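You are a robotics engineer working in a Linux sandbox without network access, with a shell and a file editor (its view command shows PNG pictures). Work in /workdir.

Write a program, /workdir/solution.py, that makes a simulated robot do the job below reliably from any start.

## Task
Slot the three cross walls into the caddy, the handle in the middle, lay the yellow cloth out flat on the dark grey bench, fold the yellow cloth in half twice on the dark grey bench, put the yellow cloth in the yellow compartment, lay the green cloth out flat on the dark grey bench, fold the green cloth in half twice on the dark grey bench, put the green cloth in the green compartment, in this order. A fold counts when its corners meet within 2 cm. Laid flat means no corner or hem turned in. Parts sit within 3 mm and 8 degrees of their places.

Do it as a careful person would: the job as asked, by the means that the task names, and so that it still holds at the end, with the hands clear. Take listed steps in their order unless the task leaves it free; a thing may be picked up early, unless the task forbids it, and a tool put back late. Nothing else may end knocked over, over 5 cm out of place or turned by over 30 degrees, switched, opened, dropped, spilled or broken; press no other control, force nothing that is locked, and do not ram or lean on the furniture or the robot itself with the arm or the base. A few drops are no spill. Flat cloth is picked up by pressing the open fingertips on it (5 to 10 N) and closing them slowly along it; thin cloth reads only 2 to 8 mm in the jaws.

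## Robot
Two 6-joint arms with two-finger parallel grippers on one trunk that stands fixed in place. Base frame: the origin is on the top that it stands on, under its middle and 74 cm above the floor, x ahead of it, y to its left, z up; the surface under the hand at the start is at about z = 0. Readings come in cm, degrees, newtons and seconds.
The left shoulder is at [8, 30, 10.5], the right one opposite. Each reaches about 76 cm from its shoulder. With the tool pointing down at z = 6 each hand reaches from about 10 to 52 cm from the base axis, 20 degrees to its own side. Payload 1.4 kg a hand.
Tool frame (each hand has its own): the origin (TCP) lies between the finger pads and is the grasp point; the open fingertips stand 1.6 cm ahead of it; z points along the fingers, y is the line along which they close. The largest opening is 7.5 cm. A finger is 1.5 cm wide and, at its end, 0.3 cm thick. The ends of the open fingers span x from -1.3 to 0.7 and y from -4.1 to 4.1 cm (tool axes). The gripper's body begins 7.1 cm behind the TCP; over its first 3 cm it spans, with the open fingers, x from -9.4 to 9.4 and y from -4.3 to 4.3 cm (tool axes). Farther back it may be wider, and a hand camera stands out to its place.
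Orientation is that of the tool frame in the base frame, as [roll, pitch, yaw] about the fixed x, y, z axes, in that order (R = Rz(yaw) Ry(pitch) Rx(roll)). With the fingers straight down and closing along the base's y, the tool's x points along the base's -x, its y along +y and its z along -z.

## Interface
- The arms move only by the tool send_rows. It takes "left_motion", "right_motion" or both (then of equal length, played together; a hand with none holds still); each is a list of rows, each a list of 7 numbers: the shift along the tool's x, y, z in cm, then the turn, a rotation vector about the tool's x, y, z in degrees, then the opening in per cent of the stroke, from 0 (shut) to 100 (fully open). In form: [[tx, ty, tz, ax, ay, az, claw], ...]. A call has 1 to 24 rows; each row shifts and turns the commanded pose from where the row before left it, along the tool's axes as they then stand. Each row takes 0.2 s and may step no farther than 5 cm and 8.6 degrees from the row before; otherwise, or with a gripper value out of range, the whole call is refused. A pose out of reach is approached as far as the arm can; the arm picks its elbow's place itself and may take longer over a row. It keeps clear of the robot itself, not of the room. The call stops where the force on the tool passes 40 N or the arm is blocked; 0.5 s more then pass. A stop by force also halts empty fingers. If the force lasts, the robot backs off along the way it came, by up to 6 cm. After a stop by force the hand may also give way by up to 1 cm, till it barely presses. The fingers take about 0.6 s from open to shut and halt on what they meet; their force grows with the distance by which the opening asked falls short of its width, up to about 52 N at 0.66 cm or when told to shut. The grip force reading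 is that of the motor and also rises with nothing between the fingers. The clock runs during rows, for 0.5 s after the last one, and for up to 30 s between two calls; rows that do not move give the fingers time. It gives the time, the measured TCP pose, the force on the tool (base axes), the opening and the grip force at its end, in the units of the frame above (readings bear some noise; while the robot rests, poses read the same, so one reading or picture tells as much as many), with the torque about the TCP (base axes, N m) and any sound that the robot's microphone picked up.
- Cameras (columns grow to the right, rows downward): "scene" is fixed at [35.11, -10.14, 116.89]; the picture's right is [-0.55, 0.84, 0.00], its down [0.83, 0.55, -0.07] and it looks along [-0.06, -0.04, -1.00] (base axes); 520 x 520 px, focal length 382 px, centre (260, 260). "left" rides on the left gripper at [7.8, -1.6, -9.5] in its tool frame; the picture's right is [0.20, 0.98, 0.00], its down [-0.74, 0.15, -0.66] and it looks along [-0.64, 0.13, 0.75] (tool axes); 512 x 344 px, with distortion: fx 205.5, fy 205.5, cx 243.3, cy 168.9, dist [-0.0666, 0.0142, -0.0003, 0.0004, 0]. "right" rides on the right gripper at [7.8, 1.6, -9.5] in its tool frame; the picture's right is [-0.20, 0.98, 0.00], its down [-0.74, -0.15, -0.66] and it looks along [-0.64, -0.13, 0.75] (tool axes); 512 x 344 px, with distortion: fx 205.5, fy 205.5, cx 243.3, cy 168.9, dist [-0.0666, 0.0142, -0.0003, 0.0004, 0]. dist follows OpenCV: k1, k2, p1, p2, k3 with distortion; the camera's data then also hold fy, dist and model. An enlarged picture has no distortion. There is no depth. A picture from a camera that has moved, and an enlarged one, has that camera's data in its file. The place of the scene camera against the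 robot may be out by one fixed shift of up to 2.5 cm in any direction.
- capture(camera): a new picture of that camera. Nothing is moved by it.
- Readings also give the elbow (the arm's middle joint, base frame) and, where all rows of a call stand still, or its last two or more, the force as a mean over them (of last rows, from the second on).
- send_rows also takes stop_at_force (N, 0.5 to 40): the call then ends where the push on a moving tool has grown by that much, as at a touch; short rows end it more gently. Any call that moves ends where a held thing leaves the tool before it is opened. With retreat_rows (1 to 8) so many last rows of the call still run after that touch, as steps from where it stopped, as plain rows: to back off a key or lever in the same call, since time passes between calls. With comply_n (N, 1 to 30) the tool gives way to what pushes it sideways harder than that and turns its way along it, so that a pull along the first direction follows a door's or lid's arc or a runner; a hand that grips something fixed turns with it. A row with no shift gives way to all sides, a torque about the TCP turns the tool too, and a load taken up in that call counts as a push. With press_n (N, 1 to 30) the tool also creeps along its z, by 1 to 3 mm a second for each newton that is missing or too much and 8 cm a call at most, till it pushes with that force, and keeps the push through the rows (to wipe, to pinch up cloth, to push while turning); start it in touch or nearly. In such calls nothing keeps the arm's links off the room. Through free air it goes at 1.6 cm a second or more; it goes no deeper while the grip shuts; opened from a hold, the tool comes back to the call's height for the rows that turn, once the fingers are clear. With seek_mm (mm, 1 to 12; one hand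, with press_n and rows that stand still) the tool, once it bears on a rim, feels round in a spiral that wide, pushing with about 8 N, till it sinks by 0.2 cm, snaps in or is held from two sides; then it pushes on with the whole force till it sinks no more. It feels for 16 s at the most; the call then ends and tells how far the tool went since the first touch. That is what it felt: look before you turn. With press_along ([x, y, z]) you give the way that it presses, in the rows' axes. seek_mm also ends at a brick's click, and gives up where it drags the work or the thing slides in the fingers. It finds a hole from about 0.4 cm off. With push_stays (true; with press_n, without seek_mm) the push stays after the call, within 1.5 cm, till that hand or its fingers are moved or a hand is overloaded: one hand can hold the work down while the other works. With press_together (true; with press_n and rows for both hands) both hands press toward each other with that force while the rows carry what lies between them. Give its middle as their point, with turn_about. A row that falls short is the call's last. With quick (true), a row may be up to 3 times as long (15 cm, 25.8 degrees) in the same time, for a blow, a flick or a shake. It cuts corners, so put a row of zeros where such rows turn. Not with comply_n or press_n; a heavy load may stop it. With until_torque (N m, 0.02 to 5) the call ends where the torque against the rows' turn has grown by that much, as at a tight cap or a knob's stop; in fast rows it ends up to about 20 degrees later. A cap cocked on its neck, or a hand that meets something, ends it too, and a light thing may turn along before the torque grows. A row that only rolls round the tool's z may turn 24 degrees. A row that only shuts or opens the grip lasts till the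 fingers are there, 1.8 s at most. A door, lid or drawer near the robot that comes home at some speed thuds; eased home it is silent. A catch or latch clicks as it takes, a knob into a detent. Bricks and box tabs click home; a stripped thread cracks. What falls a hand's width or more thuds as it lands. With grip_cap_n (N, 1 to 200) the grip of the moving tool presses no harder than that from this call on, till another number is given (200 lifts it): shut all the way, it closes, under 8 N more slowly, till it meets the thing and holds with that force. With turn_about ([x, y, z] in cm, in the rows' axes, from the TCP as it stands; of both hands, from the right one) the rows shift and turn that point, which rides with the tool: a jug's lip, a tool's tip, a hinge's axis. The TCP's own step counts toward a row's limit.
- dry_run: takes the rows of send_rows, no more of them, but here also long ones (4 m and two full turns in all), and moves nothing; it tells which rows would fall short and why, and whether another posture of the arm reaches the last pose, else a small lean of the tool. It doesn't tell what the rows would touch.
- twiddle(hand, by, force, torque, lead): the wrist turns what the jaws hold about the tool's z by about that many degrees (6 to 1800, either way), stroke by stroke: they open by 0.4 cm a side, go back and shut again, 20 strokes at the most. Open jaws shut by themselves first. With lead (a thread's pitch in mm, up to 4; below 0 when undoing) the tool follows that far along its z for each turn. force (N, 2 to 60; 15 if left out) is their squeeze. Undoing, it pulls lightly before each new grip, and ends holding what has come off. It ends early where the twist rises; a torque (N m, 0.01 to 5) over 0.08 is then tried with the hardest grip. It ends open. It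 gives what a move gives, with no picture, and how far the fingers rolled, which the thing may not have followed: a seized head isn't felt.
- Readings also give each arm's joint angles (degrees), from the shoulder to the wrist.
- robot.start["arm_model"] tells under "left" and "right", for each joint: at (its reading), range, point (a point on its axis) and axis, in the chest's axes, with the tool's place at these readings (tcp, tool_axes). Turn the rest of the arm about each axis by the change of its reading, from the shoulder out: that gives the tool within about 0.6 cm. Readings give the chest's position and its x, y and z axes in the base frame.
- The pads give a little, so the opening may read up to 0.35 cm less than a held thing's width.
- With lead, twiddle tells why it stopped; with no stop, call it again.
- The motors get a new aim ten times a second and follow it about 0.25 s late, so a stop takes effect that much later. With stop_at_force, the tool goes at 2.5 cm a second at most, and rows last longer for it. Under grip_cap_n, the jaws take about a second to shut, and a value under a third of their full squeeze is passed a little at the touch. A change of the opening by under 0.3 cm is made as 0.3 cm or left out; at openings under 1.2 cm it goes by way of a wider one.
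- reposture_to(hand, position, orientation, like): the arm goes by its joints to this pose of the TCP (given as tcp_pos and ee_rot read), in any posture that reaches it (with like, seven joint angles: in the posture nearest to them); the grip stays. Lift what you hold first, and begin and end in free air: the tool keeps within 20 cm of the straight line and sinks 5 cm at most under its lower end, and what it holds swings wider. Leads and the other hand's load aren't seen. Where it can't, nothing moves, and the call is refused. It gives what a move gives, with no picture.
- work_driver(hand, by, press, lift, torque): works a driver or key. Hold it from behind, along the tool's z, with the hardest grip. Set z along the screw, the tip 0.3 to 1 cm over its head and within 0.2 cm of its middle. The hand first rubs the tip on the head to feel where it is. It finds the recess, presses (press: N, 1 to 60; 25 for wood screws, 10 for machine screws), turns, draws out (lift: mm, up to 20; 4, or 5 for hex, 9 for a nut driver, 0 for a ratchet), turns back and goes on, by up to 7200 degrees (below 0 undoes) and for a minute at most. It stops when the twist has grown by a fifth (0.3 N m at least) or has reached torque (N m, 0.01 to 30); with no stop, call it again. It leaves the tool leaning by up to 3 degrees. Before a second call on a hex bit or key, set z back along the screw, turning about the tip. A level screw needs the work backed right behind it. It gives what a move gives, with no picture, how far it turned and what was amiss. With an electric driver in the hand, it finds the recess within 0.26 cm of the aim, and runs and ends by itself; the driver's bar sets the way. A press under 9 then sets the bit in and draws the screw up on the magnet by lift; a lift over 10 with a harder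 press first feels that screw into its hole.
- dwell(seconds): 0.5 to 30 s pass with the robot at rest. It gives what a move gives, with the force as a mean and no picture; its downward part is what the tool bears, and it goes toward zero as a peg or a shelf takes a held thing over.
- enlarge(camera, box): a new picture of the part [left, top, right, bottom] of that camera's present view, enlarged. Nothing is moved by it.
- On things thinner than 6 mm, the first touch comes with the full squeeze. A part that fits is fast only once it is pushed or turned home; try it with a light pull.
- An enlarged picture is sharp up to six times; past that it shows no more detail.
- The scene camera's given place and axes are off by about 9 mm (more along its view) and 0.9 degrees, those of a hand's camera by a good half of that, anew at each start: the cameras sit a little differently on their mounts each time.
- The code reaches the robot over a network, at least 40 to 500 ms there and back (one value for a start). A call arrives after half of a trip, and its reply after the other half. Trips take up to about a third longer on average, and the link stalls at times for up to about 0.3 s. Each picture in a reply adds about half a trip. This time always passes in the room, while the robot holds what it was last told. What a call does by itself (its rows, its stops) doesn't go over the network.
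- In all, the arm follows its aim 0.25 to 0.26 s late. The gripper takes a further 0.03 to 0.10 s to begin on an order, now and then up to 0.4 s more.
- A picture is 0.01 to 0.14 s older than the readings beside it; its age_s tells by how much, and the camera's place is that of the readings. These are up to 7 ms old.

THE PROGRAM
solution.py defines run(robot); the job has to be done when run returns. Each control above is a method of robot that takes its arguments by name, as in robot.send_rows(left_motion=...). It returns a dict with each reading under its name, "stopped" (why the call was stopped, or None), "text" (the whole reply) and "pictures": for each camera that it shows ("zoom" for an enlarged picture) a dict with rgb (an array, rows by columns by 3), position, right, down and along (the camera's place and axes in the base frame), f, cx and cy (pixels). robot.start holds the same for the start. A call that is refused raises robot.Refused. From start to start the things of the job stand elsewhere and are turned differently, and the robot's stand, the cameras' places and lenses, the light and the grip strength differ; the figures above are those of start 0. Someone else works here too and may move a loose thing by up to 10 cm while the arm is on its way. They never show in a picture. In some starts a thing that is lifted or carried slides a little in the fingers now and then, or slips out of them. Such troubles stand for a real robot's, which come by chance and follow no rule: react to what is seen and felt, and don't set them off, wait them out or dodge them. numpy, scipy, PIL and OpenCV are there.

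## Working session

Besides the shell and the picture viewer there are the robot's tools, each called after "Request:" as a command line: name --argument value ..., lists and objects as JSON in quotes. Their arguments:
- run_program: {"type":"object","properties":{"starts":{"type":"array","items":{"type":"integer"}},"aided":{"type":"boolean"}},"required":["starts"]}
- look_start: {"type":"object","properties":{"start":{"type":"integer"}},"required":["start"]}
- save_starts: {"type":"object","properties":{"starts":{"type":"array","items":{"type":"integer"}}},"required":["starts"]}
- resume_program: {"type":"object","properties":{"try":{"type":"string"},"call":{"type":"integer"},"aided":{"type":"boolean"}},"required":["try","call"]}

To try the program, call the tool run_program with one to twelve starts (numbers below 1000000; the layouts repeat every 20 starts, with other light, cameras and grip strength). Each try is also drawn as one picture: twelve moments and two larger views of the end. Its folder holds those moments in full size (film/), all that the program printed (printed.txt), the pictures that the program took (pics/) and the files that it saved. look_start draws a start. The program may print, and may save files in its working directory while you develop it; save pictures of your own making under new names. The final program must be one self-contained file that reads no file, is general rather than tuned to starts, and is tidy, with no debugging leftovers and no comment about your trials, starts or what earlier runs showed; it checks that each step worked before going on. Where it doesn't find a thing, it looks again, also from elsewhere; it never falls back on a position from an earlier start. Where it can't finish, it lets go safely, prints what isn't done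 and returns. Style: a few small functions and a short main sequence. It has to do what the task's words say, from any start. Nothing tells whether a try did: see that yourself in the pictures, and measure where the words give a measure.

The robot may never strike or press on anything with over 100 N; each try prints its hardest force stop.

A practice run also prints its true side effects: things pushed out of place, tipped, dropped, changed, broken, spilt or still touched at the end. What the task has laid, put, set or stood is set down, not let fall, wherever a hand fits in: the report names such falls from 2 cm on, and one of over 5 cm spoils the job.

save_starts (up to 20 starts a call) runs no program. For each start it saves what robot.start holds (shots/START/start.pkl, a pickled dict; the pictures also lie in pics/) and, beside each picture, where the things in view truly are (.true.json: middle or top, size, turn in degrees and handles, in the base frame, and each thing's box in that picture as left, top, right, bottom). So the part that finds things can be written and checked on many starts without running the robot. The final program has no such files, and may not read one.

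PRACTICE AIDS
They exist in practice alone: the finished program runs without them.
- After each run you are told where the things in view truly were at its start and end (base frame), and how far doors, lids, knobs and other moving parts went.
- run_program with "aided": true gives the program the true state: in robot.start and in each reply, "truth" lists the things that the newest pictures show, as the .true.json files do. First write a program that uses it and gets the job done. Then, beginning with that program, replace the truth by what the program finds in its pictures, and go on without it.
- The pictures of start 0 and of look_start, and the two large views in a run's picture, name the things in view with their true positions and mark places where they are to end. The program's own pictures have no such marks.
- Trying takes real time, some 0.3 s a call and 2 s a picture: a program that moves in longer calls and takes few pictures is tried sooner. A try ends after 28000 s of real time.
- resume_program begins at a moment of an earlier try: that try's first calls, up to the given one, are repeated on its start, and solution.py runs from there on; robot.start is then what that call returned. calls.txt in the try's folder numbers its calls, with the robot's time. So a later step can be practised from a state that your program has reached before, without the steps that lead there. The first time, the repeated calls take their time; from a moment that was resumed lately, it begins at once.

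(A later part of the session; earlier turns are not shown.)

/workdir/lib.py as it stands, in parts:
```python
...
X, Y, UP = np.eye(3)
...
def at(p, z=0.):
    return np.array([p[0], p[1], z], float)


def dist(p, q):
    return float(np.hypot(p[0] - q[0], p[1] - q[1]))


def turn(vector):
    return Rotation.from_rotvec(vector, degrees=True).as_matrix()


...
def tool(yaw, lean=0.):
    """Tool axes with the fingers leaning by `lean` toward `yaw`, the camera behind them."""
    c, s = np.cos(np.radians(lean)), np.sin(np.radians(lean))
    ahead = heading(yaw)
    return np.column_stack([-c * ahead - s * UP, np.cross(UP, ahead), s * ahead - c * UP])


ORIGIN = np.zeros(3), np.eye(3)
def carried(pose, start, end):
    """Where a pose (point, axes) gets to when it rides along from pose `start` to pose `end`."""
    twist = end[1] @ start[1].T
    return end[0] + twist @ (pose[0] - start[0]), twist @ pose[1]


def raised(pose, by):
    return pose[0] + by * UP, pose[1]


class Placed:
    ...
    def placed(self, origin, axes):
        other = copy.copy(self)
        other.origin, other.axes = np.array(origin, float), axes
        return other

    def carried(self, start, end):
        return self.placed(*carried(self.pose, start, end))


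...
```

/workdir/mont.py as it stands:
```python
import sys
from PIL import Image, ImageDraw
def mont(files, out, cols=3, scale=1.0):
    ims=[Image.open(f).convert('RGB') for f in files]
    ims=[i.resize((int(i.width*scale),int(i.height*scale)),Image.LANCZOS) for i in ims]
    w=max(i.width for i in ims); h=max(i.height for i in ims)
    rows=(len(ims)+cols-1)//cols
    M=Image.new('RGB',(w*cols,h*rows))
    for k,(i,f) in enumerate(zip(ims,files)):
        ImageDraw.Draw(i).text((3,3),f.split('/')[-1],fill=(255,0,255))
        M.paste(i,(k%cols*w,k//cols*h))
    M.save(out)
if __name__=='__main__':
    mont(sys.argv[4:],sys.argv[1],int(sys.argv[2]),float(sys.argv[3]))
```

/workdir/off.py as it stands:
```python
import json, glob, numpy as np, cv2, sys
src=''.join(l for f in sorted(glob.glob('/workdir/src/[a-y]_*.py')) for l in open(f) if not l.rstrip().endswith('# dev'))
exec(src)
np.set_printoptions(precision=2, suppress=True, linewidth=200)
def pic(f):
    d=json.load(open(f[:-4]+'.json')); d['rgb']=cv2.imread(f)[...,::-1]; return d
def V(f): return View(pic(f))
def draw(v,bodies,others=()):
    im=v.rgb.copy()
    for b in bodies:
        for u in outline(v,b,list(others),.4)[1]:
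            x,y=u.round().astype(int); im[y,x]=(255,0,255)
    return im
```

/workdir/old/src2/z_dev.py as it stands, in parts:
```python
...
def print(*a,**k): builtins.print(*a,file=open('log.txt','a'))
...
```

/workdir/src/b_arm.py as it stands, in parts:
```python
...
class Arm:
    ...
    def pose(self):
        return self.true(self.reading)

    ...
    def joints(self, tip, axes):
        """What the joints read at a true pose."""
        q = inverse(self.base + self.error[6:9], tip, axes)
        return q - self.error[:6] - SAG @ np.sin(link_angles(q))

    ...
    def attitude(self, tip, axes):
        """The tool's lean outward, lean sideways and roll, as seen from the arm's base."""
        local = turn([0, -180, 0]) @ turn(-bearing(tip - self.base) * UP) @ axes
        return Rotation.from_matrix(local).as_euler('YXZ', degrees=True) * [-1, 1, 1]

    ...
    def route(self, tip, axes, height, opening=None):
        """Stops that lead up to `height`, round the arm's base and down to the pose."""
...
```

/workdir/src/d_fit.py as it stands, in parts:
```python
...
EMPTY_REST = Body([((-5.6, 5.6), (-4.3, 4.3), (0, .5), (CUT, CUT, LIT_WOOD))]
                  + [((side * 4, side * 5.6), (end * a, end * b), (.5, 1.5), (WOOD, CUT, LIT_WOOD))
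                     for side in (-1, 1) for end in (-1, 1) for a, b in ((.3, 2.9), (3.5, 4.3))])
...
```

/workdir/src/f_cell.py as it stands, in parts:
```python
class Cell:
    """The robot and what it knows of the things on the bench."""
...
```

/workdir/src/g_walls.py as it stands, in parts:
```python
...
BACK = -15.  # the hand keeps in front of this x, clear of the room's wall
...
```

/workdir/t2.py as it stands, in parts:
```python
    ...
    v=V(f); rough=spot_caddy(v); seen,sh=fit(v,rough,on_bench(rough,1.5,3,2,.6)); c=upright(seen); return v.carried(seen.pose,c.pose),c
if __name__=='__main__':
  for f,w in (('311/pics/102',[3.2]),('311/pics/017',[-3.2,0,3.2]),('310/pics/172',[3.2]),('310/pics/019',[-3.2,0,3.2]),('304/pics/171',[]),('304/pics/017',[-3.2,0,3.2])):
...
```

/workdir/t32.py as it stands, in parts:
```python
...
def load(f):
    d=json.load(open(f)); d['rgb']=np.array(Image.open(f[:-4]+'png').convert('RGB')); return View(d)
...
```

```bash
cd /workdir; grep -h 'TEXT' runs/0[6-8]*_start*/log.txt | cut -c1-330 | sed -E 's/^ *TEXT [0-9]+//' | sort | uniq -c | sort -rn | head -20; grep -h '== move rest' runs/08[0-5]_start*/log.txt | head -60; cat > t3.py <<'E'
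from off import *
import pickle
class R:
    Refused=ValueError
    start=pickle.load(open(sorted(glob.glob('shots/*/start.pkl'))[0],'rb'))
    def reposture_to(s,**k): raise ValueError
cell=Cell(R()); arm=cell.right
def plan(rest,place,angles=range(0,360,15)):
    found=[]
    for rail, yaw, lean, goal in itertools.product((-4.8, 4.8), (-90, 90), (0, 10, 20), [turn(a * UP) for a in angles]):
        grasp = np.array([rail, 0, .75]), tool(yaw, lean)
        poses = [carried(grasp, ORIGIN, end) for end in (rest.pose, (place, goal))]
        margin = min(arm.margin(*pose) for pose in poses)
        room = min(min(dist(pose[0], arm.base) - 6, dist(arm.eye.carried(ORIGIN, pose).origin, arm.base)) for pose in poses)
        rolls = [arm.attitude(*pose)[2] for pose in poses]
        back = min(tip[0] - abs(axes[0]) @ [9.4, 4.3, 0] for tip, axes in poses)
        found.append((min(margin, 6) + min(room, 14) + 3 * min(back - BACK, 0) - lean / 10 - np.ptp(rolls) / 90, len(found), *poses))
    return max(found)
if __name__=='__main__':
  for p,a in (((31.5,-31.5),27),((23.1,-24),37),((28.1,-15.3),-15)):
    sc,_,start,end=plan(EMPTY_REST.placed(at(p),turn(a*UP)),at(arm.base-[16,10.7,0]))
    print(p,sc); arm.aim=start
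    for s in arm.route(*raised(end,1),2.6)[1:]:
        e=arm.eye.carried(ORIGIN,s[:2]).origin
        print('  ',s[0],round(dist(s[0],arm.base),1),arm.attitude(*s[:2]),'lens',e,round(dist(e,arm.base),1),arm.joints(*s[:2]))
E
python3 t3.py; cat runs/086_start304/pics/173_right.json
```

```text
     14  ["right hand out of reach, approached as far as the arm can: row 15 (row 15: the arm would meet the robot's body; short by 0.4 cm and 1.0 degrees)"]
      7  ["right hand out of reach, approached as far as the arm can: row 15 (row 15: the arm would meet the robot's body; short by 0.7 cm and 1.0 degrees)"]
      6  ["right hand out of reach, approached as far as the arm can: row 15 (row 15: the arm would meet the robot's body; short by 1.0 cm and 1.0 degrees)"]
      6  ["right hand out of reach, approached as far as the arm can: row 15 (row 15: the arm would meet the robot's body; short by 0.5 cm and 1.0 degrees)"]
      4  ["right hand out of reach, approached as far as the arm can: row 15 (row 15: the arm would meet the robot's body; short by 0.9 cm and 1.0 degrees)"]
      3  ['left hand out of reach, approached as far as the arm can: row 1 (row 1: the arm would meet the other arm; short by 2.1 cm and 1.0 degrees)']
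      3  ['left hand out of reach, approached as far as the arm can: row 1 (row 1: the arm would meet the other arm; short by 1.2 cm and 0.0 degrees)']
      3  ["right hand out of reach, approached as far as the arm can: row 15 (row 15: the arm would meet the robot's body; short by 0.6 cm and 1.0 degrees)"]
      2  ['right hand out of reach, approached as far as the arm can: row 1 (row 1: the arm would meet the other arm; short by 1.5 cm and 2.0 degrees)']
      2  ['right hand out of reach, approached as far as the arm can: row 1 (row 1: the arm would meet the other arm; short by 1.4 cm and 2.0 degrees)']
      2  ['left hand out of reach, approached as far as the arm can: row 2 (row 2: the arm would meet the other arm; short by 2.2 cm and 1.0 degrees)']
      2  ['left hand out of reach, approached as far as the arm can: row 1 (row 1: the arm would meet the other arm; short by 1.1 cm and 0.0 degrees)']
      2  ['left hand out of reach, approached as far as the arm can: row 1 (row 1: the arm would meet the other arm; short by 1.0 cm and 0.0 degrees)']
      2  ['left hand out of reach, approached as far as the arm can: row 1 (row 1: the arm would meet the other arm; short by 0.5 cm and 0.0 degrees)']
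      2  ['left hand out of reach, approached as far as the arm can: row 1 (row 1: the arm would meet the other arm; short by 0.4 cm and 0.0 degrees)']
      2  ["right hand out of reach, approached as far as the arm can: row 4 (row 4: the arm would meet the robot's body; short by 0.3 cm and 0.0 degrees)"]
      2  ["right hand out of reach, approached as far as the arm can: row 2 (row 2: the arm would meet the robot's body; short by 0.4 cm and 0.0 degrees)"]
      2  ["right hand out of reach, approached as far as the arm can: row 16 (row 16: the arm would meet the robot's body; short by 0.8 cm and 0.0 degrees)"]
      2  ["right hand out of reach, approached as far as the arm can: row 15 (row 15: the arm would meet the robot's body; short by 1.1 cm and 1.0 degrees)"]
      1  ['right hand out of reach, approached as far as the arm can: row 7 (row 7: the arm would meet the other arm; short by 1.0 cm and 1.0 degrees)']
== move rest [ 27.57 -21.13   0.75] [  -0.      0.   -104.38] -> [ 33.68 -16.62   0.75] [  -0.      0.   -104.19]
== move rest [ 26.08 -22.64   0.75] [  -0.      0.   -110.48] -> [ -5.2  -40.7    0.75] [ -0.     0.   -46.31]
== move rest [ 26.81 -22.09   0.75] [  -0.      0.   -106.36] -> [ -5.2  -40.7    0.75] [ -0.     0.   -46.31]
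== move rest [ 21.48 -18.11   0.75] [ -0.     0.   -37.83] -> [ -5.84 -43.1    0.75] [ -0.     0.   -12.12]
== move rest [ 21.52 -17.74   0.75] [ -0.     0.   -86.59] -> [ -5.2  -40.7    0.75] [ -0.     0.   -46.31]
== move rest [ 16.24 -16.64   0.75] [ -0.     0.   -60.84] -> [ -5.2  -40.7    0.75] [ -0.     0.   -46.31]
== move rest [ 18.45 -14.91   0.75] [ -0.     0.   -44.14] -> [ -5.2  -40.7    0.75] [ -0.     0.   -46.31]
== move rest [ 25.05 -19.45   0.75] [ -0.    0.  -54.9] -> [ -5.2  -40.7    0.75] [ -0.     0.   -46.31]
== move rest [ 27.41 -17.26   0.75] [ -0.   0. -56.] -> [ -5.2  -40.7    0.75] [ -0.     0.   -46.31]
== move rest [ 25.15 -26.9    0.75] [  -0.      0.   -104.41] -> [ -5.2  -40.7    0.75] [ -0.     0.   -46.31]
== move rest [ 25.52 -27.31   0.75] [  -0.      0.   -106.17] -> [ -5.2  -40.7    0.75] [ -0.     0.   -46.31]
== move rest [ 25.44 -27.3    0.75] [  -0.      0.   -105.62] -> [ -5.2  -40.7    0.75] [ -0.     0.   -46.31]
== move rest [ 25.52 -18.48   0.75] [ -0.     0.   -87.96] -> [ -5.2  -40.7    0.75] [ -0.     0.   -46.31]
== move rest [ 21.48 -14.78   0.75] [ -0.     0.   -27.95] -> [ -5.84 -43.1    0.75] [ -0.     0.   -12.12]
== move rest [ 27.33 -21.11   0.75] [  -0.      0.   -104.18] -> [ 33.68 -16.53   0.75] [  -0.      0.   -104.05]
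== move rest [ 25.99 -22.38   0.75] [  -0.      0.   -109.39] -> [ -5.2  -40.7    0.75] [ -0.     0.   -46.31]
== move rest [ -5.66 -40.57   0.75] [ -0.     0.   -48.14] -> [ 19.64 -26.86   0.75] [  -0.      0.   -113.85]
== move rest [ 26.86 -21.96   0.75] [  -0.      0.   -106.21] -> [ -5.2  -40.7    0.75] [ -0.     0.   -46.31]
== move rest [ -5.87 -40.42   0.75] [ -0.     0.   -48.25] -> [ 26.86 -21.96   0.75] [  -0.      0.   -106.21]
== move rest [ 21.6  -18.23   0.75] [ -0.     0.   -38.47] -> [ -5.84 -43.1    0.75] [ -0.     0.   -12.12]
== move rest [ -6.15 -42.36   0.75] [ -0.     0.   -14.26] -> [ 21.6  -18.23   0.75] [ -0.     0.   -38.47]
== move rest [ 21.48 -17.78   0.75] [ -0.     0.   -86.23] -> [ -5.2  -40.7    0.75] [ -0.     0.   -46.31]
== move rest [ -6.1  -40.24   0.75] [ -0.    0.  -49.4] -> [ 21.48 -17.78   0.75] [ -0.     0.   -86.23]
== move rest [ 16.2  -16.66   0.75] [ -0.    0.  -60.8] -> [ -5.2  -40.7    0.75] [ -0.     0.   -46.31]
== move rest [ 18.43 -14.84   0.75] [ -0.     0.   -43.84] -> [ -5.2  -40.7    0.75] [ -0.     0.   -46.31]
== move rest [ -6.19 -40.46   0.75] [ -0.     0.   -49.98] -> [ 18.43 -14.84   0.75] [ -0.     0.   -43.84]
== move rest [ 25.15 -19.5    0.75] [ -0.     0.   -55.14] -> [ -5.2  -40.7    0.75] [ -0.     0.   -46.31]
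== move rest [ -5.96 -40.13   0.75] [ -0.     0.   -49.77] -> [ 25.15 -19.5    0.75] [ -0.     0.   -55.14]
== move rest [ 27.61 -17.14   0.75] [ -0.     0.   -55.33] -> [ -5.2  -40.7    0.75] [ -0.     0.   -46.31]
== move rest [ 25.02 -26.92   0.75] [  -0.      0.   -103.88] -> [ -5.2  -40.7    0.75] [ -0.     0.   -46.31]
== move rest [ -6.32 -40.6    0.75] [ -0.    0.  -49.6] -> [ 25.02 -26.92   0.75] [  -0.      0.   -103.88]
== move rest [ 25.58 -18.58   0.75] [ -0.     0.   -88.94] -> [ -5.2  -40.7    0.75] [ -0.     0.   -46.31]
== move rest [ -6.31 -40.65   0.75] [ -0.     0.   -49.31] -> [ 25.58 -18.58   0.75] [ -0.     0.   -88.94]
== move rest [ 22.58 -18.38   0.75] [ -0.     0.   -83.42] -> [ -5.2  -40.7    0.75] [ -0.     0.   -46.31]
== move rest [ -6.05 -40.46   0.75] [ -0.     0.   -48.87] -> [ 22.58 -18.38   0.75] [ -0.     0.   -83.42]
== move rest [ 29.35 -17.23   0.75] [ -0.     0.   -70.67] -> [ -5.2  -40.7    0.75] [ -0.     0.   -46.31]
== move rest [ -5.63 -40.48   0.75] [ -0.     0.   -47.95] -> [ 29.35 -17.23   0.75] [ -0.     0.   -70.67]
== move rest [ 27.52 -21.33   0.75] [  -0.      0.   -105.03] -> [ 33.68 -16.68   0.75] [  -0.      0.   -104.29]
== move rest [ 26.09 -22.51   0.75] [  -0.      0.   -109.83] -> [ -5.2  -40.7    0.75] [ -0.     0.   -46.31]
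== move rest [ -6.33 -40.49   0.75] [ -0.     0.   -49.64] -> [ 19.85 -27.1    0.75] [  -0.      0.   -115.16]
== move rest [ 26.75 -21.91   0.75] [  -0.      0.   -106.09] -> [ -5.2  -40.7    0.75] [ -0.     0.   -46.31]
== move rest [ -6.24 -40.72   0.75] [ -0.     0.   -48.74] -> [ 26.75 -21.91   0.75] [  -0.      0.   -106.09]
== move rest [ 35.26 -40.59   0.75] [ -0.    0.  -89.9] -> [ 34.38 -16.08   0.75] [  -0.      0.   -101.26]
== move rest [ 21.64 -18.2    0.75] [ -0.     0.   -38.49] -> [ -5.84 -43.1    0.75] [ -0.     0.   -12.12]
== move rest [ -6.31 -42.44   0.75] [ -0.    0.  -14.3] -> [ 21.64 -18.2    0.75] [ -0.     0.   -38.49]
== move rest [ 21.43 -17.7    0.75] [ -0.    0.  -86.1] -> [ -5.2  -40.7    0.75] [ -0.     0.   -46.31]
== move rest [ -6.4  -40.43   0.75] [ -0.     0.   -49.95] -> [ 21.43 -17.7    0.75] [ -0.    0.  -86.1]
== move rest [ 15.78 -16.78   0.75] [ -0.     0.   -59.72] -> [ -5.2  -40.7    0.75] [ -0.     0.   -46.31]
== move rest [ -6.04 -40.13   0.75] [ -0.     0.   -49.73] -> [ 15.78 -16.78   0.75] [ -0.     0.   -59.72]
== move rest [ 18.51 -14.86   0.75] [ -0.     0.   -43.87] -> [ -5.2  -40.7    0.75] [ -0.     0.   -46.31]
== move rest [ -6.46 -40.57   0.75] [ -0.     0.   -50.57] -> [ 18.51 -14.86   0.75] [ -0.     0.   -43.87]
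== move rest [ 24.9  -19.42   0.75] [ -0.     0.   -54.74] -> [ -5.2  -40.7    0.75] [ -0.     0.   -46.31]
== move rest [ -5.97 -40.05   0.75] [ -0.     0.   -49.98] -> [ 24.9  -19.42   0.75] [ -0.     0.   -54.74]
== move rest [ 27.18 -16.78   0.75] [ -0.     0.   -53.73] -> [ -5.2  -40.7    0.75] [ -0.     0.   -46.31]
== move rest [ -5.7  -40.14   0.75] [ -0.     0.   -48.57] -> [ 27.44 -17.18   0.75] [ -0.     0.   -55.57]
== move rest [ 25.28 -27.04   0.75] [  -0.      0.   -105.19] -> [ -5.2  -40.7    0.75] [ -0.     0.   -46.31]
== move rest [ -6.21 -40.21   0.75] [ -0.     0.   -50.31] -> [ 25.28 -27.04   0.75] [  -0.      0.   -105.19]
== move rest [ 25.57 -18.42   0.75] [ -0.    0.  -88.3] -> [ -5.2  -40.7    0.75] [ -0.     0.   -46.31]
== move rest [ -5.88 -40.17   0.75] [ -0.     0.   -49.04] -> [ 25.57 -18.42   0.75] [ -0.    0.  -88.3]
== move rest [ 22.62 -18.25   0.75] [ -0.     0.   -83.16] -> [ -5.2  -40.7    0.75] [ -0.     0.   -46.31]
(31.5, -31.5) 14.888251508886745
   [ 30.72 -41.73   2.6 ] 27.4 [-0.    0.   49.02] lens [ 30.2  -33.82  13.63] 24.5 [-31.65   9.94 112.81  57.1    0.    42.75]
   [ 21.33 -49.67   2.6 ] 24.9 [-0.    0.   33.74] lens [ 22.39 -41.81  13.63] 20.2 [-56.95   6.34 116.99  56.52   0.    28.85]
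   [ 10.39 -52.08   2.6 ] 22.5 [-0.    0.   18.45] lens [ 12.98 -44.59  13.63] 16.2 [-81.73   2.15 121.54  56.17   0.    15.47]
   [  0.66 -49.36   2.6 ] 20.1 [-0.    0.    3.17] lens [  4.67 -42.53  13.63] 12.6 [-106.     -2.7   126.39   56.19    0.      2.6 ]
   [ -5.84 -43.1    2.6 ] 17.7 [ -0.     0.   -12.12] lens [ -0.56 -37.2   13.63] 9.7 [-129.71   -8.33  131.43   56.79   -0.     -9.71]
   [ -5.84 -43.1    1.75] 17.7 [ -0.     0.   -12.12] lens [ -0.56 -37.2   12.78] 9.7 [-129.71   -7.6   132.87   54.61    0.     -9.71]
(23.1, -24) 14.758247632429978
   [ 27.87 -31.09   2.6 ] 21.9 [-0.    0.   61.32] lens [ 25.96 -23.4   13.63] 21.0 [-11.98  -3.07 126.73  56.21   0.    52.19]
   [ 24.46 -40.11   2.6 ] 21.0 [-0.    0.   46.63] lens [ 24.07 -32.19  13.63] 18.2 [-36.27  -3.14 126.8   56.21   0.    39.06]
   [ 17.72 -46.46   2.6 ] 20.2 [-0.    0.   31.95] lens [ 18.87 -38.62  13.63] 15.5 [-60.11  -3.66 127.29  56.25   0.    26.39]
   [  9.23 -49.08   2.6 ] 19.4 [-0.    0.   17.26] lens [ 11.87 -41.62  13.63] 13.0 [-83.58  -4.67 128.22  56.33   0.    14.09]
   [  0.82 -47.77   2.6 ] 18.5 [-0.    0.    2.57] lens [  4.86 -40.95  13.63] 11.0 [-106.76   -6.23  129.62   56.49    0.      2.08]
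   [ -5.84 -43.1    2.6 ] 17.7 [ -0.     0.   -12.12] lens [ -0.56 -37.2   13.63] 9.7 [-129.71   -8.33  131.43   56.79   -0.     -9.71]
   [ -5.84 -43.1    1.75] 17.7 [ -0.     0.   -12.12] lens [ -0.56 -37.2   12.78] 9.7 [-129.71   -7.6   132.87   54.61    0.     -9.71]
(28.1, -15.3) 15.509692605599707
   [ 27.74 -23.16   2.6 ] 22.8 [ -0.     0.   -29.68] lens [ 21.27 -27.74  13.63] 15.4 [ 22.14   2.12 121.58  56.17  -0.   -25.  ]
   [ 27.75 -32.85   2.6 ] 21.9 [ -0.     0.   -26.75] lens [ 19.89 -33.87  13.63] 14.4 [ -3.09   0.48 123.26  56.13  -0.   -22.37]
   [ 23.8  -41.29   2.6 ] 21.1 [ -0.     0.   -23.82] lens [ 16.38 -38.53  13.63] 13.4 [-28.35  -1.19 124.93  56.14  -0.   -19.78]
   [ 16.92 -47.02   2.6 ] 20.2 [ -0.    0.  -20.9] lens [ 11.65 -41.11  13.63] 12.5 [-53.64  -2.91 126.58  56.2   -0.   -17.21]
   [  8.61 -49.19   2.6 ] 19.4 [ -0.     0.   -17.97] lens [  6.71 -41.5   13.63] 11.5 [-78.96  -4.67 128.22  56.33  -0.   -14.67]
   [  0.53 -47.69   2.6 ] 18.5 [ -0.     0.   -15.04] lens [  2.45 -40.    13.63] 10.6 [-104.31   -6.48  129.84   56.52   -0.    -12.17]
   [ -5.84 -43.1    2.6 ] 17.7 [ -0.     0.   -12.12] lens [ -0.56 -37.2   13.63] 9.7 [-129.71   -8.33  131.43   56.79   -0.     -9.71]
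   [ -5.84 -43.1    1.75] 17.7 [ -0.     0.   -12.12] lens [ -0.56 -37.2   12.78] 9.7 [-129.71   -7.6   132.87   54.61    0.     -9.71]
{"position": [32.95, -20.42, 16.96], "right": [0.9639, 0.2613, -0.0506], "down": [0.2374, -0.7581, 0.6073], "along": [0.1202, -0.5974, -0.7929], "f": 205.5, "cx": 243.3, "cy": 168.9, "fy": 205.5, "dist": [-0.0666, 0.0142, -0.0003, 0.0004, 0], "model": "radial", "age_s": 0.014}
```

```bash
cd /workdir; ls runs/086_start304/film; python3 mont.py m1.png 3 1 runs/086_start304/pics/161_right.png runs/086_start304/pics/171_scene.png runs/086_start304/pics/173_right.png runs/086_start304/pics/192_scene.png runs/086_start304/pics/197_scene.png $(ls runs/086_start304/film/* | sed -n 10p)
```

```text
00_0s.png
01_24s.png
02_42s.png
03_58s.png
04_82s.png
05_102s.png
06_133s.png
07_160s.png
08_202s.png
09_220s.png
10_242s.png
11_266s.png
```

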